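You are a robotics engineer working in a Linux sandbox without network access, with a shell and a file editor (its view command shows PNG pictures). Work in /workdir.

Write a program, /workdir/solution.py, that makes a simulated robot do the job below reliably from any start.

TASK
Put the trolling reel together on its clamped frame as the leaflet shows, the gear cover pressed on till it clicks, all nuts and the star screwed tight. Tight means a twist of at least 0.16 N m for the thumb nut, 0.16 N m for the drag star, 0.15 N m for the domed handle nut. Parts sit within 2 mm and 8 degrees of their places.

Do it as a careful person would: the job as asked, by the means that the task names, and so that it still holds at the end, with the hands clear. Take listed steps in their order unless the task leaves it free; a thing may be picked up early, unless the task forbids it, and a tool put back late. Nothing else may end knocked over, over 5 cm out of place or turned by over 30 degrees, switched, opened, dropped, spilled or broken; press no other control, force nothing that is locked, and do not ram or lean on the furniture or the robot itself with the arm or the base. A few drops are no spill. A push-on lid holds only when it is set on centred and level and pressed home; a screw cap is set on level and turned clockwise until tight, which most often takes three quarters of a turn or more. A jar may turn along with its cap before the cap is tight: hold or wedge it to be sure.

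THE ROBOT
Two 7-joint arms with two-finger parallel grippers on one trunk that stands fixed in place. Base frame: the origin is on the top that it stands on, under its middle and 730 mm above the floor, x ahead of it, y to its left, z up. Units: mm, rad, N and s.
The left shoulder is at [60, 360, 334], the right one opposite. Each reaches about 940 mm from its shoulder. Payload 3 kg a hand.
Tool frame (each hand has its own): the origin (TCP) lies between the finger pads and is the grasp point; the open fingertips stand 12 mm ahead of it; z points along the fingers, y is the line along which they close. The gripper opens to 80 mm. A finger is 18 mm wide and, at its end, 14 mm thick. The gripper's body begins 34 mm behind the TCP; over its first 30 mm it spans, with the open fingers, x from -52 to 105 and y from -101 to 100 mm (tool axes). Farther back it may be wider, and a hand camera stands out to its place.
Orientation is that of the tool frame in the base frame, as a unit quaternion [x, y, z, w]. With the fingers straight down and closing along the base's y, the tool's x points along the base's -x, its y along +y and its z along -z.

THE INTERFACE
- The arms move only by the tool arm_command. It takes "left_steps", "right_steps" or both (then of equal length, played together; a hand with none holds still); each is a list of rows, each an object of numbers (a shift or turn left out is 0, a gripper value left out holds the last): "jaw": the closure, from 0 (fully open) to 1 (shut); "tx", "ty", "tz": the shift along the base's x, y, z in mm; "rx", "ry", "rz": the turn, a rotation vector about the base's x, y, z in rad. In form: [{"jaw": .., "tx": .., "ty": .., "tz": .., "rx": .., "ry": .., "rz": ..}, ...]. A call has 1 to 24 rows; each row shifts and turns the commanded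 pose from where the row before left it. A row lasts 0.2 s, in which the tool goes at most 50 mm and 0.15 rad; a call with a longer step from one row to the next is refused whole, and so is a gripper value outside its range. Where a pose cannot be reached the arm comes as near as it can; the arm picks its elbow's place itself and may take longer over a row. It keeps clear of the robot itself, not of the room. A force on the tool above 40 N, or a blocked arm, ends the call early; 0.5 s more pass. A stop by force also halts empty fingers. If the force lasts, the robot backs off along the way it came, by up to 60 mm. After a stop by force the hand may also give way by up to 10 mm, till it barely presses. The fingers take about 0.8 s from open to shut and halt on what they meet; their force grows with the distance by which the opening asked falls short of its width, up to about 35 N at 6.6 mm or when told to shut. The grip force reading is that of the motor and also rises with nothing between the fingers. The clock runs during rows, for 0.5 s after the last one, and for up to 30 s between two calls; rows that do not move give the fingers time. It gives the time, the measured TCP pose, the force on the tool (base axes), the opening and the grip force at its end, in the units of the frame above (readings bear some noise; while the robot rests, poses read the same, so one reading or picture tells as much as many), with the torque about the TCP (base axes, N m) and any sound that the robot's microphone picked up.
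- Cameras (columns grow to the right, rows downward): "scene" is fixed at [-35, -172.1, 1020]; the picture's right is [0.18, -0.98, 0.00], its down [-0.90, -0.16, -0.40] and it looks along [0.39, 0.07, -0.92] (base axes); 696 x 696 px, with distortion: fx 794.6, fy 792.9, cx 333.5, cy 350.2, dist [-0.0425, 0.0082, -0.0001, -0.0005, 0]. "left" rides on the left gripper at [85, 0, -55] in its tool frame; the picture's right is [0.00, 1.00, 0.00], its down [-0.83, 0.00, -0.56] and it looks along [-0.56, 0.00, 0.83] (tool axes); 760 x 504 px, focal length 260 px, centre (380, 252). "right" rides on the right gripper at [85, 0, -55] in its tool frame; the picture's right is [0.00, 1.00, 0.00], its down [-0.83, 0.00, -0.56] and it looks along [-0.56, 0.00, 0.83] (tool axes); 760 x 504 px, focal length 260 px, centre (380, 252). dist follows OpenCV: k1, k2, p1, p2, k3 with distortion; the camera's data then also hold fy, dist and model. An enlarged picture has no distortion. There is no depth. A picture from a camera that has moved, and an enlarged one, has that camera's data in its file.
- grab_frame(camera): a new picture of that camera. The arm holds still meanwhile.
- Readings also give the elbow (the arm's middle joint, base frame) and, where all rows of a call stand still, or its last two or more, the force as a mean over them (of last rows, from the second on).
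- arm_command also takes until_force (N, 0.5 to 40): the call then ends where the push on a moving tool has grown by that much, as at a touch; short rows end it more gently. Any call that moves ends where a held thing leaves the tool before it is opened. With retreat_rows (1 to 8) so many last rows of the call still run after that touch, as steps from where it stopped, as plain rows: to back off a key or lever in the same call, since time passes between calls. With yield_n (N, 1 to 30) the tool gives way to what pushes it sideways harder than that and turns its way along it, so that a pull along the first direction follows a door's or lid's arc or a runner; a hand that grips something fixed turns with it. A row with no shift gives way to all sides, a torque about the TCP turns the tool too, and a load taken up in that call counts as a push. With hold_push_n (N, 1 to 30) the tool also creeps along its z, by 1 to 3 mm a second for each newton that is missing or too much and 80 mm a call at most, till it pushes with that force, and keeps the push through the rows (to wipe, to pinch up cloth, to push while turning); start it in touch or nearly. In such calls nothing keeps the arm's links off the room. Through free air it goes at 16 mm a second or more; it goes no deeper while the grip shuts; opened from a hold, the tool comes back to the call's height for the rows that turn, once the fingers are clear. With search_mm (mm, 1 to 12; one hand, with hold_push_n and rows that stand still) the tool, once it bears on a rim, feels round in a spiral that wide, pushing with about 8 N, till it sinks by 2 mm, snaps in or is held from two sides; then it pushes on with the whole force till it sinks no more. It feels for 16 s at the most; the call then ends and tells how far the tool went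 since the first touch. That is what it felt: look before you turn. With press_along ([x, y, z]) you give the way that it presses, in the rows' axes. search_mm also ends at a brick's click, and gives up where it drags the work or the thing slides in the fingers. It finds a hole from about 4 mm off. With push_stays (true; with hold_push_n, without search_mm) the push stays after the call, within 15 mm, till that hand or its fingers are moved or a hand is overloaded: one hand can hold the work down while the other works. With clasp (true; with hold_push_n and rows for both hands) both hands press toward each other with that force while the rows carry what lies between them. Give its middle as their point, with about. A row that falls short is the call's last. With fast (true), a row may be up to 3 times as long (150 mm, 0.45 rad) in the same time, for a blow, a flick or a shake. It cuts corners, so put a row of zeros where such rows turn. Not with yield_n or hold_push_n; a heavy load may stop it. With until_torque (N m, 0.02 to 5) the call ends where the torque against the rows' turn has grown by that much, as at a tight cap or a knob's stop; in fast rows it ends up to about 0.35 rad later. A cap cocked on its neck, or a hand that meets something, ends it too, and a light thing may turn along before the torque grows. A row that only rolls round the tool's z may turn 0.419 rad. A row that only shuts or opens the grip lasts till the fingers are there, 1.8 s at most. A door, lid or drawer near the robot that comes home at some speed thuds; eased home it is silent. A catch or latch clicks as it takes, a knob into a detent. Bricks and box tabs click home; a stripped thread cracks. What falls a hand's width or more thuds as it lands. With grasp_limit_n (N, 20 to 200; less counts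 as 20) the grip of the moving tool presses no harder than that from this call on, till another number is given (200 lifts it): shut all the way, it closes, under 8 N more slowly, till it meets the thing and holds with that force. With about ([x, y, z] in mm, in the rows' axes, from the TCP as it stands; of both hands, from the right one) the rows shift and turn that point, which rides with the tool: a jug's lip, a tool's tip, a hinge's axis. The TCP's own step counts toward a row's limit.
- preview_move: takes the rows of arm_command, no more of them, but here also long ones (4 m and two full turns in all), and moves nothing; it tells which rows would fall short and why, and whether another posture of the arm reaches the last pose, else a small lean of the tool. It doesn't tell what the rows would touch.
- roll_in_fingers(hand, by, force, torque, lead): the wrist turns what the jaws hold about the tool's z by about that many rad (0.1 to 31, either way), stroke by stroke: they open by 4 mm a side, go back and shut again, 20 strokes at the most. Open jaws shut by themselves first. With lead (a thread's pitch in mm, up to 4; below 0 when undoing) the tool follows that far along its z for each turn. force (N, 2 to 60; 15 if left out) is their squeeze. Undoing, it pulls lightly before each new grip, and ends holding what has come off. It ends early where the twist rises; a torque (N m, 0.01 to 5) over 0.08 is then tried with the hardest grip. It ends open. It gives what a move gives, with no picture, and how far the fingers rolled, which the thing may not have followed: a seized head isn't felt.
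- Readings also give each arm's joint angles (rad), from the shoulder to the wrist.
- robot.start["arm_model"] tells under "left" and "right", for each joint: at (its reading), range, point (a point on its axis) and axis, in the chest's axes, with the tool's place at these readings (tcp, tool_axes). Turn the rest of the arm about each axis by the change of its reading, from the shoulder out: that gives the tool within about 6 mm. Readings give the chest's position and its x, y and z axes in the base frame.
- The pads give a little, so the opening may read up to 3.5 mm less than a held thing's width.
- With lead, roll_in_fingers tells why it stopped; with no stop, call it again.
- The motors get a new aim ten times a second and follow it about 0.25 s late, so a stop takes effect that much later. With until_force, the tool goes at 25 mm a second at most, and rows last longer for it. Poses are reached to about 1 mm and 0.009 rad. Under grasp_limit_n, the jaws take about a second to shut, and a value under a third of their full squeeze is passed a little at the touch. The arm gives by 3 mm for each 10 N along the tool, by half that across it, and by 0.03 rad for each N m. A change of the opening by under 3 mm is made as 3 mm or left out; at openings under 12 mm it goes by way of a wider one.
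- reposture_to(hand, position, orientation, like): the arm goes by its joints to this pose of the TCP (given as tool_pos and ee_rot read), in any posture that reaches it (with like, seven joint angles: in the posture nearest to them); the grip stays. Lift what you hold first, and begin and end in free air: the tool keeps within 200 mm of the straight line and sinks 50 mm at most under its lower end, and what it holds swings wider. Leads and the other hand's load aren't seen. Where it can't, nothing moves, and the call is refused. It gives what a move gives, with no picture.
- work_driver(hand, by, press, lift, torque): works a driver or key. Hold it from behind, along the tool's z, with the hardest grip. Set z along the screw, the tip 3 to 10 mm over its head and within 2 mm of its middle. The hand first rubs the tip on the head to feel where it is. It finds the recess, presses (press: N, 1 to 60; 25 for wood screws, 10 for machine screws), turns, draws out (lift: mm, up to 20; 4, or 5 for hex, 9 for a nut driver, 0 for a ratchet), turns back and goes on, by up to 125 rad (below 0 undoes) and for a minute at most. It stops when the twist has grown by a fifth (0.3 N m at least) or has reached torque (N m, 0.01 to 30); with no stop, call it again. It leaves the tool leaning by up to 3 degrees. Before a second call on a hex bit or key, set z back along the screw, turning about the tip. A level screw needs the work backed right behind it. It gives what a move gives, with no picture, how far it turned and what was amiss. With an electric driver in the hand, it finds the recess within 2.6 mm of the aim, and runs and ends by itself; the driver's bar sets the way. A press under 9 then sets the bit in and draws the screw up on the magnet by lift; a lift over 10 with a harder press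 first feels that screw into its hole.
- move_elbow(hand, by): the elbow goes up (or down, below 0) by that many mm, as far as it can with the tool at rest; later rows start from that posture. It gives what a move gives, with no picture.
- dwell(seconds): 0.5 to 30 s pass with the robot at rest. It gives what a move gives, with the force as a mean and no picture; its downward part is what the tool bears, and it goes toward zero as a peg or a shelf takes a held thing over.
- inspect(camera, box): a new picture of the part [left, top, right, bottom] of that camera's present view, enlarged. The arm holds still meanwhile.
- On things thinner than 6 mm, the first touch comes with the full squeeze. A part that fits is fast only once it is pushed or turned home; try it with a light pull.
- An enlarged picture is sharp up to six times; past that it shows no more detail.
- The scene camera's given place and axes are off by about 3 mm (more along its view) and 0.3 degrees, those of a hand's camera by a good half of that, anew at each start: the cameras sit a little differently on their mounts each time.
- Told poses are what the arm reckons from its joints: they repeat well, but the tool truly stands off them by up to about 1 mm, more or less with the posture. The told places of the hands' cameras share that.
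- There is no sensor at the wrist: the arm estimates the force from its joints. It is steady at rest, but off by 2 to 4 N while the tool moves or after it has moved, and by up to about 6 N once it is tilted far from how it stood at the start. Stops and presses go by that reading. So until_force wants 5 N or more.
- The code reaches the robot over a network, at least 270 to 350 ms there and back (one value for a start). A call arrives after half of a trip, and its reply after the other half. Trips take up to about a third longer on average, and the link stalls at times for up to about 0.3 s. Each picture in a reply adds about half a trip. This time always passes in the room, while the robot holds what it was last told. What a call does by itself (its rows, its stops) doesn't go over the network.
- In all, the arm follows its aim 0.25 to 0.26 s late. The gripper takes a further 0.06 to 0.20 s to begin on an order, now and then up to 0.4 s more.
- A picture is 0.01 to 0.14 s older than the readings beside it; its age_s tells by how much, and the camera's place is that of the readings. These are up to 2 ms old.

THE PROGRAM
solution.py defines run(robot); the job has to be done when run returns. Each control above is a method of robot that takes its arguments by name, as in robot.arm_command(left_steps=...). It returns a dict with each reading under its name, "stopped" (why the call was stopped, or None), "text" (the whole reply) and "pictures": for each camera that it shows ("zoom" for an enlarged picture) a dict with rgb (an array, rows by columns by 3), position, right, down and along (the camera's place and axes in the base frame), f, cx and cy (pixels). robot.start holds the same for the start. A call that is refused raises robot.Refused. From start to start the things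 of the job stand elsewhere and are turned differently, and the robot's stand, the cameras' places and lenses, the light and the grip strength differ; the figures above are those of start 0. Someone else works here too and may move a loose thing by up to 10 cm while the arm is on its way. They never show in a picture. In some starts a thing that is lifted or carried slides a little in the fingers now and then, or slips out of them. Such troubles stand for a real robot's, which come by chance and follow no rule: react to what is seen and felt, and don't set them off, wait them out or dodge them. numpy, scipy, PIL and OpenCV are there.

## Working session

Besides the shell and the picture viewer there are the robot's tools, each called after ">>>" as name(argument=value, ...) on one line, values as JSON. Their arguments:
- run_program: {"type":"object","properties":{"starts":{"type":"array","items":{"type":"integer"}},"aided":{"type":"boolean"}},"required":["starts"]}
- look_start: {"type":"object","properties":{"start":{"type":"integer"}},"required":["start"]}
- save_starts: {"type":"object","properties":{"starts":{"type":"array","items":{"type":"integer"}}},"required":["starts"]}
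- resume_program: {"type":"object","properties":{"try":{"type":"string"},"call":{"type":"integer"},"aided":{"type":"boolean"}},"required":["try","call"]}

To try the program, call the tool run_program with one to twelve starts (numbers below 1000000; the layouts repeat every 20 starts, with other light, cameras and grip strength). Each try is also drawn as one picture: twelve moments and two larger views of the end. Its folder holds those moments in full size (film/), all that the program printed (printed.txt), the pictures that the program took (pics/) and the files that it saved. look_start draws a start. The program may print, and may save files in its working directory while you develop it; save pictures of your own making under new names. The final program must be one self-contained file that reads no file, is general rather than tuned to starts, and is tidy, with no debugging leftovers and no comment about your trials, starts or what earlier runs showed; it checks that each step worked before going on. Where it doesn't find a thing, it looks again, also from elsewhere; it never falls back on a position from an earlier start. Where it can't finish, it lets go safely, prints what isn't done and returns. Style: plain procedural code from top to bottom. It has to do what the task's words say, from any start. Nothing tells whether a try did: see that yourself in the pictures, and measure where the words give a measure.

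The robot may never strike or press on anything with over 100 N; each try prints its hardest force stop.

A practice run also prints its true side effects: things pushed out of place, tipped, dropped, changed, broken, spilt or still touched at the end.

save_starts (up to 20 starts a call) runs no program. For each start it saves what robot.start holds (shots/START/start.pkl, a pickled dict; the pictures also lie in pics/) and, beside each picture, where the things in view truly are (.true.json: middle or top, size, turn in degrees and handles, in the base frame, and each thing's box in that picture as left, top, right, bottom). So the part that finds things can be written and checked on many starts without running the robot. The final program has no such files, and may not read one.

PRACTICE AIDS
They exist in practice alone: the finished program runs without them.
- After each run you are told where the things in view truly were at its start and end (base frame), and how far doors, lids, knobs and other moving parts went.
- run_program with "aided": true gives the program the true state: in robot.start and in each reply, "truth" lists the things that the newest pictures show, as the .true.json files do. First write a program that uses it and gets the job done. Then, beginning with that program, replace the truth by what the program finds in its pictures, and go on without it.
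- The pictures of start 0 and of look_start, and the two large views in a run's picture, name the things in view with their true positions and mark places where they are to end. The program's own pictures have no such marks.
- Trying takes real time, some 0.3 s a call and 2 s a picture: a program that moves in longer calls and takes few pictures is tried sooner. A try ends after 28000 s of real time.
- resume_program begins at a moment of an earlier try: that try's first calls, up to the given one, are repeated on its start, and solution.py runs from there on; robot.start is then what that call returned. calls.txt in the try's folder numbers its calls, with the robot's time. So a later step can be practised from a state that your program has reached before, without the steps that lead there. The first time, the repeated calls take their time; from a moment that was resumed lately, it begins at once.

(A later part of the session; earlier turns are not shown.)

```bash
cd /workdir/dev/src; cat d_arm.py
```

```text
# ---------------------------------------------------------------------------------------------------- the arm

HANDS = ("right", "left")
CAMERA = np.array([[0, -0.8266, -0.5628, 85], [1, 0, 0, 0], [0, -0.5628, 0.8266, -55], [0, 0, 0, 1]])
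HAND_BOXES = [((-21, -101, -64), (21, 101, -34)), ((-32, -103, -104), (32, 103, -50)), ((-52, -22, -104), (-21, 22, -45)),
              ((32, -8, -92), (70, 8, -58)), ((66, -14, -80), (105, 14, -36))]
FINGER_BOXES = [((-9, 0, -8), (9, 14, 12)), ((-10.5, 5, -20), (10.5, 20, -8)), ((-10.5, 5, -34), (10.5, 27, -20))]
HAND_CORNERS = np.array([(0, -100, -70), (0, 100, -70), (100, 0, -60), (0, 0, 0)])
MARGINS = (2, 4, 8, 16)  # clearances that a pose is graded by


def call(name, **given):
    try:
        reply = getattr(job.robot, name)(**given)
    except job.robot.Refused as reason:
        raise Setback(f"the robot refused: {reason}") from None
    if "left_tool_pos" in reply:
        job.readings = reply
    return reply


def reading(name):
    return np.array(job.readings[f"{job.hand}_{name}"], float)


def tool():
    pose = shift(*(reading("tool_pos") + job.biases[job.hand]))
    pose[:3, :3] = Rotation.from_quat(reading("ee_rot")).as_matrix()
    return pose


def other_hand():
    return HANDS[1 - HANDS.index(job.hand)]


def shoulder(hand):
    return np.add(job.arms[hand]["point"][0], job.chest)


def chain(joints):
    """For rows of joint angles: the joints' axes, points on them and the tool's poses."""
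    arm = job.arms[job.hand]
    poses = np.tile(shift(*job.chest), (len(joints), 1, 1))
    axes, points = [], []
    for angles, axis, point in zip((joints - arm["at"]).T, unit(np.array(arm["axis"])), np.array(arm["point"])):
        axes.append(poses[:, :3, :3] @ axis)
        points.append(poses[:, :3, :3] @ point + poses[:, :3, 3])
        step = np.tile(np.eye(4), (len(joints), 1, 1))
        step[:, :3, :3] = Rotation.from_rotvec(np.outer(angles, axis)).as_matrix()
        step[:, :3, 3] = point - step[:, :3, :3] @ point
        poses = poses @ step
    home = shift(*arm["tcp"])
    home[:3, :3] = np.transpose(arm["tool_axes"])
    return np.stack(axes, 1), np.stack(points, 1), poses @ home


def postures(poses):
    """Joint angles with the elbow up for tool poses, and whether they reach them with some travel to spare."""
    poses = np.reshape(poses, (-1, 4, 4))
    side = 1 if job.hand == "right" else -1
    wrist = poses[:, :3, 3] - 207 * poses[:, :3, 2] - shoulder(job.hand)
    bearing = np.arctan2(wrist[:, 1], wrist[:, 0])
    joints = np.tile([0, 0.1, 0, 2.1, 0, 0.9, 0], (len(poses), 1))
    joints[:, 0] = side * bearing
    joints[:, 6] = side * (bearing - np.arctan2(-poses[:, 0, 1], poses[:, 1, 1]))
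    for _ in range(20):
        axes, points, reached = chain(joints)
        error = np.c_[(poses - reached)[:, :3, 3] / 300,
                      Rotation.from_matrix(poses[:, :3, :3] @ reached[:, :3, :3].transpose(0, 2, 1)).as_rotvec(),
                      -joints[:, 2]]
        slopes = np.concatenate([np.cross(axes, reached[:, None, :3, 3] - points) / 300, axes,
                                 np.tile(np.eye(7)[:, 2:3], (len(poses), 1, 1))], 2)
        step = np.linalg.solve(slopes @ slopes.transpose(0, 2, 1) + 1e-3 * np.eye(7), slopes @ error[..., None])[..., 0]
        joints += step / np.maximum(1, np.abs(step).max(1, keepdims=True) / 0.5)
    low, high = np.transpose(job.arms[job.hand]["range"])
    middle = (low[6] + high[6]) / 2
    joints[:, 6] = middle + wrapped(joints[:, 6] - middle)
    inside = (joints > low + [0.1, 0.1, 0, 0.35, 1.0, 0.7, 0.08]) & (joints < high - [0.1, 0.1, 0, 0.07, 1.0, 0.1, 0.08])
    return joints, inside.all(1) & (norm(error) < 0.01)


def box_skin(low, high, spacing):
    points = grid(*[np.linspace(a, b, int(np.ceil((b - a) / spacing)) + 1) for a, b in zip(low, high)])
    return points[((points == low) | (points == high)).any(1)]


def finger_boxes(opening, spared=0.0):
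    """The boxes of both fingers, without a layer of their inner sides. A pair of openings gives all that they sweep."""
    boxes = np.array(FINGER_BOXES, float)
    boxes[..., 1] = boxes[..., 1].clip(spared) + np.divide(opening, 2)
    return np.sort(np.vstack([boxes, boxes * [1, -1, 1]]), 1)


HAND_POINTS = np.vstack([box_skin(*box, 6) for box in HAND_BOXES] + [prism(-160, -104, circle(45)).edges[::2, 0]])


def update_maps(without=None):
    """Draws the obstacle maps anew from the fixtures and the parts, each widened by its margin."""
    job.heights = job.fixed.copy()
    for part in job.parts + job.reel:
        if part is not without:
            points = body(part)
            np.maximum.at(job.heights, cells(points), points[:, 2])
    job.maps = {margin: widened(np.maximum(job.heights, job.unseen), margin) for margin in MARGINS}
    job.link_maps = {}
    for hand in HANDS:
        (foot_x, foot_y), others = cells(shoulder(hand)), job.maps[16].copy()
        others[:foot_x + 56, foot_y - 60:foot_y + 60] = 0  # the arm keeps its links off its own foot by itself
        job.link_maps[hand] = cv2.dilate(others, np.ones((41, 41)))


def headroom(heights, poses, points):
    """How far the lowest of the points stays above the height map, for each pose."""
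    gaps = []
    for some in np.array_split(poses, 1 + len(poses) // 64):
        world = points @ some[:, :3, :3].transpose(0, 2, 1) + some[:, None, :3, 3]
        gaps.append((world[..., 2] - heights[cells(world)]).min(1))
    return np.concatenate(gaps)


def arm_clear(poses, joints):
    """In which of the poses the arm's links pass all obstacles, and the hand keeps away from the other shoulder."""
    points = chain(joints)[1]
    links = np.stack([poses[:, :3, 3] - 210 * poses[:, :3, 2]]
                     + [points[:, 3] + share * (points[:, 4] - points[:, 3]) for share in (0.25, 0.5, 0.75, 1)], 1)
    corners = HAND_CORNERS @ poses[:, :3, :3].transpose(0, 2, 1) + poses[:, None, :3, 3]
    return ((links[..., 2] - job.link_maps[job.hand][cells(links)] > 60).all(1)
            & (norm(links[..., :2] - shoulder(other_hand())[:2]) > 200).all(1)
            & (norm((corners - shoulder(other_hand())) * [1, 1, 0.8]) > 160).all(1))


def clearance(poses, joints, opening, load=None):
    """The widest of MARGINS by which hand, arm and load pass all obstacles in each pose, or 0."""
    free = arm_clear(poses, joints)
    grade = np.zeros(len(poses))
    for margin in MARGINS:
        fingers = np.vstack([box_skin(*box, 4) for box in finger_boxes(opening, min(margin + 1.5, 13))])
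        for shape, above in ((fingers, -0.6 if margin < 16 else 8), (HAND_POINTS, min(margin, 8)), (load, min(margin, 8))):
            if shape is not None and free.any():
                free[free] = headroom(job.maps[margin], poses[free], shape) > above
        grade[free] = margin
    return grade


def graded(poses, opening, load=None):
    """The postures for an array of poses of any shape, and their clearances, which are 0 out of reach."""
    flat = np.reshape(poses, (-1, 4, 4))
    joints, reached = postures(flat)
    grade = np.zeros(len(flat))
    if reached.any():
        grade[reached] = clearance(flat[reached], joints[reached], opening, load)
    return joints.reshape(*np.shape(poses)[:-2], 7), grade.reshape(np.shape(poses)[:-2])


def effort(poses, joints):
    """A cost for going to each pose. It grows with the joints' travel, near the elbow's limits and with each failure near that pose."""
    cost = np.abs(joints - reading("joint angles")).max(1) / 4 + 6 * (0.75 - joints[:, 3]).clip(0) + 30 * (joints[:, 3] - 2.9).clip(0)
    for hand, failed in job.failures:
        near = (norm(poses[:, :3, 3] - failed[:3, 3]) < 60) & (norm(poses[:, :3, 0] - failed[:3, 0]) < 0.6)
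        cost += 3 * (hand == job.hand) * near * (1 + (norm(poses[:, :3, 2] - failed[:3, 2]) < 0.1))
    return cost


def row_count(start, goal, pace=48.0, twist=0.145):
    move, spin = difference(start, goal)
    return max(norm(move) / pace, norm(spin) / twist)


def rows_between(start, goal, pace=48.0, twist=0.145):
    count = max(1, int(np.ceil(row_count(start, goal, pace, twist))))
    return [dict(zip(("tx", "ty", "tz", "rx", "ry", "rz"), np.hstack(difference(start, goal)) / count)) for _ in range(count)]


def rows_down(depth, pace):
    return rows_between(np.eye(4), shift(z=-depth), pace)


def jaw_row(opening):
    return {"jaw": 1 - min(opening, 80) / 80}


def play(rows, **how):
    """Runs rows of any number. The reply is that of the last call; a stop ends them."""
    for first in range(0, len(rows), 24):
        reply = call("arm_command", **{job.hand + "_steps": rows[first:first + 24]}, **how)
        if reply["stopped"]:
            break
    return reply


def checked(reply):
    if reply["stopped"]:
        raise Setback(f"the hand was stopped: {reply['stopped']}")


def settle(goal):
    """Takes the tool straight to a pose nearby, and corrects it till it is there."""
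    for share in (1, 0.6, 0.5):
        checked(play([{key: share * value for key, value in row.items()} for row in rows_between(tool(), goal)]))
        move, spin = difference(tool(), goal)
        if norm(move[:2]) < 0.6 and norm(spin) < 0.009:
            break
    if norm(move) > 3 or norm(spin) > 0.04:
        raise Setback("the hand fell short of its pose")


def corner(pose, joints, height):
    """A clear pose at the height over the given one, and its posture. Near a shoulder it lies farther out."""
    if pose[2, 3] >= height:
        return pose, joints
    own, other = [unit((pose[:3, 3] - shoulder(hand)) * [1, 1, 0]) for hand in (job.hand, other_hand())]
    asides = [out * way for out in (0, 15, 30, 50, 80) for way in (own, other, -own, unit(own + other))]
    poses = np.array([shift(*(aside + [0, 0, height - pose[2, 3]])) @ pose for aside in asides])
    found, reached = postures(poses)
    reached &= (np.abs(found[:, 6] - joints[6]) < 2) & arm_clear(poses, found)
    return (poses[reached.argmax()], found[reached.argmax()]) if reached.any() else (pose, joints)


def swing(first, last):
    """The tool's poses, about a row apart, while the joints go evenly from one posture to another."""
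    poses = chain(np.linspace(first, last, 21))[2]
    count = 20 * max(row_count(*pair) for pair in zip(poses, poses[1:]))
    return list(chain(np.linspace(first, last, int(1.1 * count) + 2)[1:])[2])


def passable(poses):
    """Whether the robot itself finds that the tool can go through the poses."""
    poses = [tool(), poses[0], *poses[1:-2][::1 + len(poses) // 20], *poses[-2:]]
    rows = [rows_between(*pair, 4000, 4)[0] for pair in zip(poses, poses[1:])]
    return "fall short" not in call("preview_move", **{job.hand + "_steps": rows})["text"]


def route(start, goal, opening, load):
    """The lowest clear way up, across by the joints and down: the poses from its first corner to its second."""
    first, last = reading("joint angles"), postures(goal)[0][0]
    lowest = 0
    if norm(goal[:2, 3] - start[:2, 3]) > 130:  # a long way also passes over parts that may have been moved into it
        lowest = max([body(part)[:, 2].max() for part in job.parts] + [45]) + 12 + (15 if load is None else load[:, 2].max())
    for margin, height in product((16, 4), lowest + np.array([0, 40, 70, 110, 150, 190, 230, 280, 340, 400])):
        (lifted, second), (above, third) = corner(start, first, height), corner(goal, last, height)
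        sweep = np.vstack([np.linspace(first, second, 20), np.linspace(third, last, 20),
                           np.linspace(second, third, 8 + int(40 * np.abs(third - second).max()))])
        poses = np.vstack([np.linspace(start, lifted, 20), np.linspace(above, goal, 20), chain(sweep[40:])[2]])
        aside = [norm(poses[:, :2, 3] - end[:2, 3]) + 100 * norm(poses[:, :3, 0] - end[:3, 0]) for end in (start, goal)]
        needed = np.select([aside[0] < 5, np.minimum(*aside) < 30], [0, 2], margin)
        grades = np.r_[clearance(poses[:20], sweep[:20], reading("grip_width"), load), clearance(poses[20:], sweep[20:], opening, load)]
        if (grades >= needed).all():
            across = [lifted, *swing(second, third)[:-1], above]
            if passable([*across, goal]):
                return across
    raise Setback("there is no clear way for the hand")


def raise_elbow():
    if chain(postures(tool())[0])[1][0, 3, 2] - reading("elbow")[2] > 30:
        checked(call("move_elbow", hand=job.hand, by=300))


def travel(goal, opening=None):
    """Takes the tool to a pose by a clear way, with what it holds. Empty fingers go to the opening as it sets off."""
    job.aim, start = goal, tool()
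    load = placed(inverse(job.held.grip), thinned(SHAPES[job.held.part.kind].skin, 3)) if job.held else None
    poses = route(start, goal, opening or reading("grip_width"), load)
    rows = rows_between(start, poses[0]) if poses[0][2, 3] > start[2, 3] else []
    if opening and abs(opening - reading("grip_width")) > 2:
        rows.append(jaw_row(opening))
    if rows:
        checked(play(rows))
    checked(play([row for pair in zip(poses, poses[1:]) for row in rows_between(*pair)]))
    raise_elbow()
    if row_count(tool(), poses[-1]) > 0.1:
        settle(poses[-1])
    if poses[-1][2, 3] > goal[2, 3]:
        checked(play(rows_between(tool(), goal)))


def travel_to_best(poses, costs, opening=None, margin=4):
    """Goes to the cheapest of the poses that the hand can get to, and gives its number."""
    joints, grade = graded(poses, opening or reading("grip_width"))
    for _ in range(6):
        total = np.where(grade >= margin, costs + effort(poses, joints) + 8 / np.maximum(grade, 1), np.inf)
        if np.isinf(total.min()):
            break
        try:
            travel(poses[total.argmin()], opening)
            return total.argmin()
        except Setback:
            job.failures.append((job.hand, job.aim))
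            grade[total.argmin()] = 0
            if job.readings["stopped"]:
                raise
    raise Setback("the hand found no place to go to")


def park():
    """Takes the working hand out of the way, to its own side, and farther back if the frame stands close to its shoulder."""
    side, foot = 1 if job.hand == "left" else -1, shoulder(job.hand)[:2]
    places = [(115, 600, 350)] * int(norm(job.frame[:2, 3] - foot) < 350) + [(bearing, 400, 400) for bearing in (85, 70, 55, 40, 25)]
    poses = [shift(*foot, height) @ turn(z=side * bearing * DEG) @ shift(x=out) @ downward(0) for bearing, out, height in places]
    travel_to_best(np.array(poses), 2.0 * np.arange(len(poses)), margin=16)


def use(hand):
    if hand != job.hand:
        park()
        job.hand = hand
```

```bash
cd /workdir/dev/src; cat e_plan.py f_look.py
```

```text
# ---------------------------------------------------------------------------------------------------- planning

YAWS = np.arange(0, 360, 15)
ENDS, SIDES = np.array([90, 270]), np.array([0, 180])  # turns of the tool that close it along a part's x, or along its y
# Ways to hold each part: turns of the tool, the place between the pads, the fingertips' height over the part's bottom.
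# A part is put on the reel in the first of its ways; the others serve to get it out of a tight place.
GRIPS = {"foot": [(np.r_[ENDS, SIDES], (0, 0), 40)], "pillar": [(YAWS, (0, 0), 39)], "spool": [(YAWS, (0, 0), 68)],
         "head plate": [(YAWS, SHAFT, 35)], "thumb nut": [(YAWS, (0, 0), 2.5)], "main gear": [(YAWS, (0, 0), 1.5)],
         "pinion": [(YAWS, (0, 0), 2.5)], "black washer": [(YAWS, (0, 0), -2)], "steel washer": [(YAWS, (0, 0), -2)],
         "sleeve": [(YAWS, (0, 0), 3)], "star": [(YAWS[::4], (0, 0), 1.5)], "domed nut": [(YAWS, (0, 0), 2.5)],
         "cover": [(np.r_[SIDES, SIDES + 12, SIDES - 12], (0, 0), 15),
                   (np.r_[SIDES + 24, SIDES - 24], (0, 0), 11), (np.r_[ENDS, ENDS + 15, ENDS - 15], (-8.3, 0), 11)],
         "handle": [(ENDS, (0, 0), 0.5), *[(YAWS, (0, y), 10) for y in (-48, 48)]]}
PITCHES = (0, 10, -10, 20, -20, 30, -30, 38, -38, 45, -45, 52, -52, 58)
SIDE_PITCHES = (75, -75, 90, -90, 105, -105, -125, -132, 160, -160, 180)  # for parts that lie or are upside down
ROUND = ("pillar", "spool", "thumb nut", "main gear", "pinion", "black washer", "steel washer", "sleeve", "star", "domed nut")
LEAST_PITCH, MOST_LEAN = -18, 24  # at a lower pitch the camera meets the table; a part set down with more lean may fall over


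def leaflet_steps():
    """The leaflet's steps, in order.

    Each has its part's seat, the depth by which the part is let down on to it and how far it may be left to slide by
    itself. A threaded part also has its thread's lead and the height that it is then screwed down by.
    """
    steps = [("foot", RODS[0], 30, 75, 0), *[("pillar", rod, 30, 75, 10) for rod in RODS[1:]], ("spool", (0, 0), 21, 76, 0),
             ("head plate", (0, 0), 86, 27, 0), *[("thumb nut", rod, 99, 6, 0, 0.8, 5) for rod in RODS],
             ("main gear", SHAFT, 96, 60, 24), ("pinion", (0, 0), 94, 19, 14), ("black washer", SHAFT, 106, 50, 18),
             ("steel washer", SHAFT, 109, 47, 15), ("sleeve", SHAFT, 112, 44, 9), ("cover", SHAFT, 95.5, 61, 4),
             ("star", SHAFT, 134, 22, 0, 1.0, 6), ("handle", SHAFT, 141, 15, 0), ("domed nut", SHAFT, 152, 4, 0, 1.0, 6)]
    return [SimpleNamespace(kind=kind, seat=job.frame @ shift(*place, height), depth=depth, drop=drop, thread=thread, part=None)
            for kind, place, height, depth, drop, *thread in steps]


def grip_pose(place, tips, yaw, pitch):
    """The tool's pose on a part. From above, the fingers' lowest corner is at the height of the tips."""
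    if abs(pitch) > 60 * DEG:
        return shift(*place, tips + 7) @ downward(yaw, pitch) @ shift(z=-8)
    depth = 12 - 7 * np.cos(pitch) ** 4  # where the part's axis crosses the middle of the pads
    return (shift(*place, tips + (12 - depth) * np.cos(pitch) + 9 * abs(np.sin(pitch))) @ downward(yaw, pitch)
            @ shift(z=-depth))


def pinched(kind, grip):
    """The part's width between the pads, or 0 if they miss it or if the hand would touch it elsewhere."""
    points = placed(inverse(grip), SHAPES[kind].skin)
    near = (np.abs(points - [0, 0, 1.75]) < [9, 42, 9.75]).all(1)
    if near.sum() < 8 or abs(points[near, 1].max() + points[near, 1].min()) > 3:
        return 0
    width = np.ptp(points[near, 1])
    boxes = np.vstack([finger_boxes(width + 2), np.add(HAND_BOXES, [[-3], [3]])])
    return 0 if ((points[:, None] > boxes[:, 0]) & (points[:, None] < boxes[:, 1])).all(2).any() else width


def grips_on(part):
    """The grips that suit the part as it lies, each with the tool's pose over it.

    The standing foot may also be taken askew; it then turns as the fingers shut.
    """
    shape, top, ways = SHAPES[part.kind], body(part)[:, 2].max(), []
    ground = np.where(job.heights < middle_of(part)[2], job.heights, job.ground)
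    ends = [part.pose] + [part.pose @ turned_about(shape.middle * [0, 0, 1], (np.pi, 0, 0))] * (part.kind in REVERSIBLE)
    standing = max(end[2, 2] for end in ends) > 0.7
    skews = (0, 15, -15, 28, -28, 38, -38) if standing and part.kind == "foot" else [0]
    for end, skew, (number, (yaws, place, height)) in product(ends, skews, enumerate(GRIPS[part.kind])):
        end = end @ turn(z=skew * DEG)
        for yaw, pitch in product(ENDS if skew else yaws, PITCHES + (() if standing else SIDE_PITCHES)):
            grip = grip_pose(place, height, yaw * DEG, pitch * DEG)
            if (end @ grip)[2, 2] > -0.45 or abs((end @ grip)[2, 1]) > 0.3 or not (width := pinched(part.kind, grip)):
                continue
            tips = grid([-9, 0, 9], np.outer([-1, 1], width / 2 + np.array([0, 7, 14, 20])).ravel(), [12])
            rise = max(0.0, 0.7 - headroom(ground, (end @ grip)[None], tips)[0])
            pose = shift(z=rise) @ end @ grip
            if rise == 0 or abs(pinched(part.kind, inverse(end) @ pose) - width) < 2:
                over = shift(z=max(24, top + 12 - placed(pose, tips)[:, 2].min())) @ pose
                ways.append(SimpleNamespace(end=end, grip=inverse(end) @ pose, over=over, width=width, yaw=yaw, pitch=pitch,
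                                            span=2 * round(width / 2 + abs(skew) / 4), rise=rise, final=number == 0 and abs(pitch) <= 52,
                                            cost=10 * np.arccos(min(-pose[2, 2], 1)) + 10 * abs(pose[2, 1]) + rise / 3 + abs(skew) / 3))
    return ways


def picks(ways):
    """Those of the grips that the working hand can get to, each with its opening and cost; the cheapest first."""
    found = []
    for span, play_room in product({way.span for way in ways}, (14, 7)):
        alike, opening = [way for way in ways if way.span == span], min(span + play_room, 80)
        poses = np.array([np.linspace(way.end @ way.grip, way.over, 3) for way in alike])
        joints, grade = graded(poses, (min(way.width for way in alike), opening))
        costs = effort(poses[:, 2], joints[:, 2]) + 10 / grade.min(1).clip(1, 8) + (14 - play_room) / 5
        found += [SimpleNamespace(**{**vars(way), "hand": job.hand, "opening": opening, "cost": way.cost + cost})
                  for way, cost, margins, angles in zip(alike, costs, grade, joints) if margins.min() and np.ptp(angles[:, 6]) < 1]
    return sorted(found, key=lambda way: way.cost)


def puts(seats, depth, drop, grip, width):
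    """The ways to let a part down on to one of the seats, the cheapest first. Each tells how far short to let go."""
    shorts = np.unique(np.linspace(0, drop, 4))
    poses = np.array([[shift(z=rise) @ seat @ grip for rise in (*shorts, (drop + depth) / 2, depth + 10)] for seat in seats])
    joints, grade = graded(poses, (width, width + 7))
    ways = []
    for seat, angles, margins, cost in zip(seats, joints, grade, effort(poses[:, -1], joints[:, -1])):
        ways += [SimpleNamespace(seat=seat, short=short, cost=cost + 10 / min(margins[number:].min(), 8) + short / 5)
                 for number, short in enumerate(shorts) if margins[number:].min() and np.ptp(angles[number:, 6]) < 1]
    return sorted(ways, key=lambda way: way.cost)


def reel_puts(step, grip, width):
    turns = YAWS if step.kind in ROUND else SIDES if step.kind == "handle" else [0]
    return puts([step.seat @ turn(z=yaw * DEG) for yaw in turns], step.depth, step.drop, grip, width)


def by_hands(function, *given):
    """The ways that the function finds for either hand, the cheapest first. A change of hands costs extra."""
    working, ways = job.hand, []
    for job.hand in HANDS:
        ways += [SimpleNamespace(**{**vars(way), "hand": job.hand, "cost": way.cost + 0.5 * (job.hand != working)})
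                 for way in function(*given)]
    job.hand = working
    return sorted(ways, key=lambda way: way.cost)


def direct_picks(grips, step):
    """The picks from which the working hand can go on to put the part on the reel, with the cost of both."""
    found, put_costs = [], {}
    for way in picks([way for way in grips if way.final]):
        if found and way.cost > min(other.cost for other in found) - 1:
            break
        key = (way.pitch, 0 if step.kind in ROUND else way.yaw)
        if key not in put_costs:
            put_costs[key] = [put.cost for put in reel_puts(step, way.grip, way.width)[:1]]
        found += [SimpleNamespace(**{**vars(way), "cost": way.cost + cost + abs(way.pitch) / 20, "spot": None}) for cost in put_costs[key]]
    return found


def free_spots(kind, near):
    """Level places with room for a part of this kind, apart from each other and from hard places; open ones near the point first."""
    size = int(SHAPES[kind].radius + 8) // 2 * 2 + 1
    level = cv2.dilate(job.maps[2], np.ones((size, size))) == cv2.erode(job.ground, np.ones((size, size)))
    rooms = [np.minimum(MAP_CELL * cv2.distanceTransform(np.uint8(job.maps[2] < top), cv2.DIST_L2, 3), 130) for top in (12, 32)]
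    spots = placed(job.frame, grid(np.arange(-200, 171, 10), np.arange(-330, 291, 10), [0]))
    spots[:, 2] = job.ground[cells(spots)]
    reach = norm(spots[:, :2] - shoulder(job.hand)[:2])
    costs = norm(spots - near) / 150 - sum(rooms)[cells(spots)] / 40 + (np.abs(reach - 550) - 200).clip(0) / 20
    found = []
    for spot in spots[np.argsort(costs)]:
        if (level[cells(spot)] and spot[2] < 10 and all(norm(spot - other) > 70 for other in found)
                and all(norm(spot - other) > 170 for other in job.hard_places)):
            found.append(spot)
    return found


def tipping(pitch, rest):
    """How far to turn a part about the closing line to set it down upright (0), on its side (90) or upside down (180).

    The part is held at the pitch. In a steep grip it is set down leaning, and rights itself. None if that is too much.
    """
    tip = min((rest, -rest), key=lambda tip: abs(wrapped(pitch + tip - 20, 360)))
    held = wrapped(pitch + tip, 360)
    return tip + np.clip(LEAST_PITCH - held, 0, MOST_LEAN) if -52 <= held <= 58 else None


def aside_puts(kind, spot, grip, width, tip):
    """The ways to set a part down on a spot, turned by the tip about the closing line. Tall parts are stood straight."""
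    shape = SHAPES[kind]
    pose = turn(*(0 if kind in TALL and abs(tip) < 45 else tip * DEG) * grip[:3, 1]) @ shift(*-shape.middle)
    pose[2, 3] -= placed(pose, shape.skin)[:, 2].min()
    return puts([shift(*spot) @ turn(z=yaw * DEG) @ pose for yaw in YAWS], 25, 0, grip, width)


def at_rest(kind, pose):
    """The pose that a part takes when it is let go in this one."""
    shape, axis = SHAPES[kind], pose[:3, 2]
    righted = unit(axis * ([0, 0, 1] if abs(axis[2]) > 0.7 else [1, 1, 0]))
    level = turned_about(placed(pose, shape.middle), unit(np.cross(axis, righted)) * np.arccos(min(axis @ righted, 1))) @ pose
    return shift(z=placed(pose, shape.skin)[:, 2].min() - placed(level, shape.skin)[:, 2].min()) @ level


def aside_picks(grips, part, step, rest):
    """The best pick to set the part down in that rest, at a spot from which it can go on to the reel or to a better rest."""
    ways = picks([way for way in grips if tipping(way.pitch, rest) is not None])
    ways = sorted({(way.pitch, way.final): way for way in reversed(ways)}.values(), key=lambda way: way.cost)
    for spot, way in product(free_spots(part.kind, part.pose[:3, 3])[:8], ways[:3]):
        found = []
        for put in aside_puts(part.kind, spot, way.grip, way.width, tipping(way.pitch, rest))[:1 if part.kind in ROUND and not rest else 24:3]:
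            later = grips_on(SimpleNamespace(kind=part.kind, pose=at_rest(part.kind, put.seat)))
            onward = (by_hands(picks, [grip for grip in later if tipping(grip.pitch, rest - 90) is not None]) if rest
                      else by_hands(direct_picks, later, step))
            found += [SimpleNamespace(**{**vars(way), "cost": way.cost + put.cost + then.cost, "spot": put.seat}) for then in onward[:1]]
            if len(found) > 2:
                break
        if found:
            return found
    return []


def plan_for(part, step, aside):
    """The best way to take the part: for the reel if that can be done, or else to set it down elsewhere, as upright as may be."""
    update_maps(without=part)
    grips = grips_on(part)
    ways = [] if aside else by_hands(direct_picks, grips, step)
    for rest in (0, 90, 180)[:1 + round(np.arccos(max(way.end[2, 2] for way in grips).clip(-1, 1)) / (90 * DEG))] if grips else ():
        ways = ways or by_hands(aside_picks, grips, part, step, rest)
    update_maps()
    return ways[0] if ways else None


def shut_in(part, steps):
    """Whether the part will be much harder to take than now, once the reel has grown up to its step."""
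    before = steps[:max(number for number, step in enumerate(steps) if step.kind == part.kind)]
    grips, parts, reel, costs = grips_on(part), job.parts, job.reel, []
    later = [other for other in parts if other.kind == part.kind or all(step.kind != other.kind for step in before)]
    for job.parts, job.reel in ((later, [SimpleNamespace(kind=step.kind, pose=step.seat) for step in before]), (parts, reel)):
        update_maps(without=part)
        costs.append(min([way.cost for way in by_hands(picks, grips)], default=99))
    return costs[0] > costs[1] + 4


def screw_grip(step, pose, yaw, pitch):
    """The tool's pose for screwing the part, which stands in this pose. On the head plate it keeps a little higher."""
    _, place, tips = GRIPS[step.kind][0]
    height = max(pose[2, 3] + tips, step.seat[2, 3] + 3.5 if step.kind == "thumb nut" else 0)
    return shift(*step.seat[:2, 3]) @ grip_pose(place, height, yaw, pitch)


def strokes(step, opening):
    """The clear strokes for screwing the step's part: pitch, first yaw and sweep. The cheapest come first."""
    pose, spacing = step.part.pose, 60 if step.kind == "star" else 5  # the fingers go between the star's arms
    yaws, found = yaw_of(pose) + np.arange(0, 360, 5) * DEG, []
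    for pitch in np.array([0, 10, -10, 15, -15, 20, -20, 25, -25, 30, -30]) * DEG:
        poses = np.array([[screw_grip(step, shift(z=rise) @ step.seat, yaw, pitch) for rise in (-step.thread[1], 0, 20)] for yaw in yaws])
        joints, grade = graded(poses, opening)
        costs = effort(poses[:, 2], joints[:, 2]) / 2 + 20 * abs(pitch)
        for margin, first in product((4, 2), range(0, len(yaws), spacing // 5)):
            clear = (grade.min(1) >= margin) & (np.abs(joints[:, 0, 6] - np.roll(joints[:, 0, 6], 1)) < 1)
            sweep = 5 * (np.argmin(np.r_[clear[first - np.arange(61)], False]) - 1) // spacing * spacing
            if sweep >= 15:
                found.append(SimpleNamespace(pitch=pitch, yaw=yaws[first], sweep=sweep * DEG, cost=costs[first] + 400 / sweep + 24 / margin))
    return sorted(found, key=lambda stroke: stroke.cost)


# ---------------------------------------------------------------------------------------------------- looking

ON_TABLE = (1e-3, 1e-5, 1e-5)  # the spread of height and lean for what stands flat on the table
SMALL = ("thumb nut", "pinion", "sleeve", "domed nut")  # these may be mistaken for each other from afar


def picture(point, radius):
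    """An enlarged picture of the point's surroundings from the working hand."""
    lens = job.robot.start["pictures"][job.hand]
    size, local = np.array(lens["rgb"].shape[1::-1]), placed(inverse(tool() @ CAMERA), point)
    half = np.clip(lens["f"] * radius * norm(local) / local[2] ** 2 / size[1], 1 / 12, 1 / 2) * size
    middle = (lens["f"] * local[:2] / local[2] + [lens["cx"], lens["cy"]]).clip(half, size - half)
    reply = call("inspect", camera=job.hand, box=np.r_[middle - half, middle + half].astype(int).tolist())
    view = view_of(reply["pictures"]["zoom"], job.hand)
    fingers = [prism(low[2], high[2], oblong(low[0], high[0], low[1], high[1])) for low, high in finger_boxes(reading("grip_width"))]
    view.blockers = [(solid(*fingers), tool())]
    return view


def look(point, radius, distance, slant=0.0, unlike=()):
    """Takes the hand's camera to a clear place, about that far from the point and at that slant, and takes a picture.

    Unlike lists views whose lines of sight are to be avoided.
    """
    poses, costs = [], []
    for yaw, pitch, ray, farther in product(YAWS[::2], (0, 15, 30, 45, -15), (5, 20, 35), (1, 1.4)):
        pose = downward(yaw * DEG, pitch * DEG)
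        way = pose[:3, :3] @ [np.sin(ray * DEG), 0, -np.cos(ray * DEG)]
        poses.append(shift(*(point + farther * distance * way - pose[:3, :3] @ CAMERA[:3, 3])) @ pose)
        cut_off = max(np.arctan(radius / distance / farther) - (ray + 10) * DEG, 0)
        costs.append(abs(np.arccos(way[2].clip(0, 1)) - slant) * 6 + abs(pitch) / 45 + ray / 70 + 4 * (farther - 1) + 6 * cut_off)
    poses = np.array(poses)
    eyes = (poses @ CAMERA)[:, :3, 3]
    costs += 5 * ~in_sight(point, eyes, job.maps[2])
    for view in unlike:
        costs += 15 * (0.55 - norm(unit(eyes - point) - unit(eye_of(view)[:3, 3] - point))).clip(0)
    travel_to_best(poses, costs, 80)
    return picture(point, radius)


def two_looks(point, radius, slant):
    first = look(point, radius, 110 + 1.5 * radius / 2, slant)
    return [first, look(point, radius, 110 + 1.5 * radius / 2, 40 * DEG, [first])]


def find_frame():
    """Finds the frame roughly by its square base, from high above."""
    job.ground = job.fixed = robot_map()
    job.unseen = LEAFLET_TOP + 15
    update_maps()
    for hand in HANDS[::-1]:
        job.hand = hand
        park()
    for hand, places in (("right", (-400, -100)), ("left", (400, 100)), ("right", (-550, -250, 50))):
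        use(hand)
        views = [look(np.array([340.0, y, 0]), 300, 500 - 40 * (len(job.failures) % 3)) for y in places]
        found = candidates(["stand"], views, np.array([100, min(places) - 250]), np.array([600, max(places) + 250]), count=5)
        poses = [shift(*part.pose[:2, 3]) @ turn(z=wrapped(yaw_of(part.pose), np.pi / 2)) for part in found]
        poses = [fit(SHAPES["stand"], pose, views, [8, 8, *ON_TABLE, 0.1], (10, 5, 2.5)) for pose in poses]
        scores = [agreement(SHAPES["stand"], pose, views, 1.3) for pose in poses]
        if max(scores, default=0) > 0.5:
            return poses[np.argmax(scores)]
    raise Setback("the frame was not found")


def calibrate():
    """Looks at the frame from all sides, to learn how the working hand's camera sits. Gives the frame's pose and the views."""
    side, foot, views = 1 if job.hand == "right" else -1, shoulder(job.hand) * [1, 1, 0], []
    away = job.frame[:3, 3] - foot
    for height, yaw in ((240, 0), (240, 150), (140, 150), (140, 60), (140, -30)):
        choices = grid(np.arange(-120, 121, 20), (0, 20, -20, 40, -40))
        poses = [shift(*(foot + away + out * unit(away) + [0, 0, height]))
                 @ downward(np.arctan2(away[1], away[0]) + side * (yaw + more) * DEG) for out, more in choices]
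        travel_to_best(np.array(poses), np.abs(choices) @ [0.05, 0.1], 80)
        views.append(picture(placed(job.frame, [0, 0, 60]), 75))
    pose = fit(SHAPES["frame"], job.frame, views, [10, 10, *ON_TABLE, 0.05], (12, 6))
    pose = fit(SHAPES["frame"], pose, views, [5, 5, *ON_TABLE, 0.05], (6, 3, 1.5, 0.8, 0.6), mount=True)
    if agreement(SHAPES["frame"], pose, views, 0.5) < 0.3:
        raise Setback("the frame does not look as it should")
    return pose, views


def set_frame(pose):
    job.frame = pose
    job.ground, job.fixed = fixture_map([]), fixture_map(PEGS)
    update_maps()


def nearest_hand(point):
    return min(HANDS, key=lambda hand: norm(shoulder(hand) - point))


def survey(views=(), dropped=()):
    """Looks over the whole workplace, each time from other places, and lists the loose parts anew."""
    use(nearest_hand(job.frame[:3, 3]))
    job.surveys += 1
    aside = 40 * (job.surveys > 1) * np.array([np.cos(2.4 * job.surveys), np.sin(2.4 * job.surveys), 0])
    views = list(views)
    for row, x in enumerate((-230, -40, 150)):
        views += [look(placed(job.frame, [x, y, 0]) + aside, 170, 330) for y in (-250, 0, 250)[::(-1) ** row]]
    kinds = [kind for kind in GRIPS if sum(part.kind == kind for part in job.reel) < COUNTS.get(kind, 1)]
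    job.parts, job.unseen = [], 0
    update_maps()
    found = candidates(kinds, views, job.frame[:2, 3] - [330, 380], job.frame[:2, 3] + [290, 340], 0, 5, dropped)
    job.parts = chosen([part for part in doubted(found) if part.score > 0.1])
    update_maps()


def doubted(found):
    """Marks down the candidates that have turned out wrong before."""
    for part, (kind, place) in product(found, job.mistakes):
        part.score *= 0.5 if part.kind == kind and norm(middle_of(part) - place) < 15 else 1
    return found


def hunt(kind, point):
    """Looks round the point for a part that may lie any way and on top of anything, and lists it. Tells whether it was there."""
    use(nearest_hand(job.frame[:3, 3]) if norm(point - shoulder(job.hand)) > 700 else job.hand)
    update_maps()
    point = np.r_[point[:2], job.heights[cells(point)]]
    views = [look(point, 110, 210)]
    for _ in range(2):
        views.append(look(point, 110, 210, 30 * DEG, views))
    highest = min(widened(job.heights, 60)[cells(point)], 160)
    found = [part for base in range(0, int(highest) + 5, 32) for part in candidates([kind], views, point[:2] - 100, point[:2] + 100, base, 3, [kind])]
    best = max(doubted(found), key=lambda part: part.score, default=None)
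    if best and best.score > 0.25:
        job.parts.append(best)
        update_maps()
    return best and best.score > 0.25


def examine(part):
    """Looks at a loose part from close by and corrects its pose. Gives the views, or None if the part is not there."""
    views = two_looks(middle_of(part), SHAPES[part.kind].radius + 15, 0)
    update_maps(without=part)
    found = pinned_down(part.kind, views, part, 20)
    rivals = [pinned_down(kind, views, part, 8) for kind in SMALL if part.kind in SMALL and kind != part.kind]
    there = found and found.score > max([0.35] + [rival.score - 0.05 for rival in rivals if rival])
    if there:
        part.pose = found.pose
    else:
        job.mistakes.append((part.kind, middle_of(part)))
        job.parts = [other for other in job.parts if other is not part]
    update_maps()
    return views if there else None


def seen_on_reel(step, pose, rises):
    """Looks at the step's part on the reel. Gives its pose, which is the given one or higher by about one of the rises."""
    shape = SHAPES[step.kind]
    others = [(SHAPES[part.kind], part.pose) for part in job.reel if part is not step.part]
    views = two_looks(placed(pose, shape.middle), shape.radius + 10, 40 * DEG)
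    fits = [refined(step.kind, shift(z=rise) @ pose @ turn(z=yaw), views, [0.5, 0.5, 1.5, 0.01, 0.01, 0.1], (2, 1, 0.6), others)
            for rise, yaw in product(rises, np.arange(0, 60, 12) * DEG if step.kind == "star" else [0])]
    found, score = max(fits, key=lambda pair: pair[1] * (1.15 if abs(pair[0][2, 3] - pose[2, 3]) < 1 else 1))
    return found if score > 0.2 else None
```

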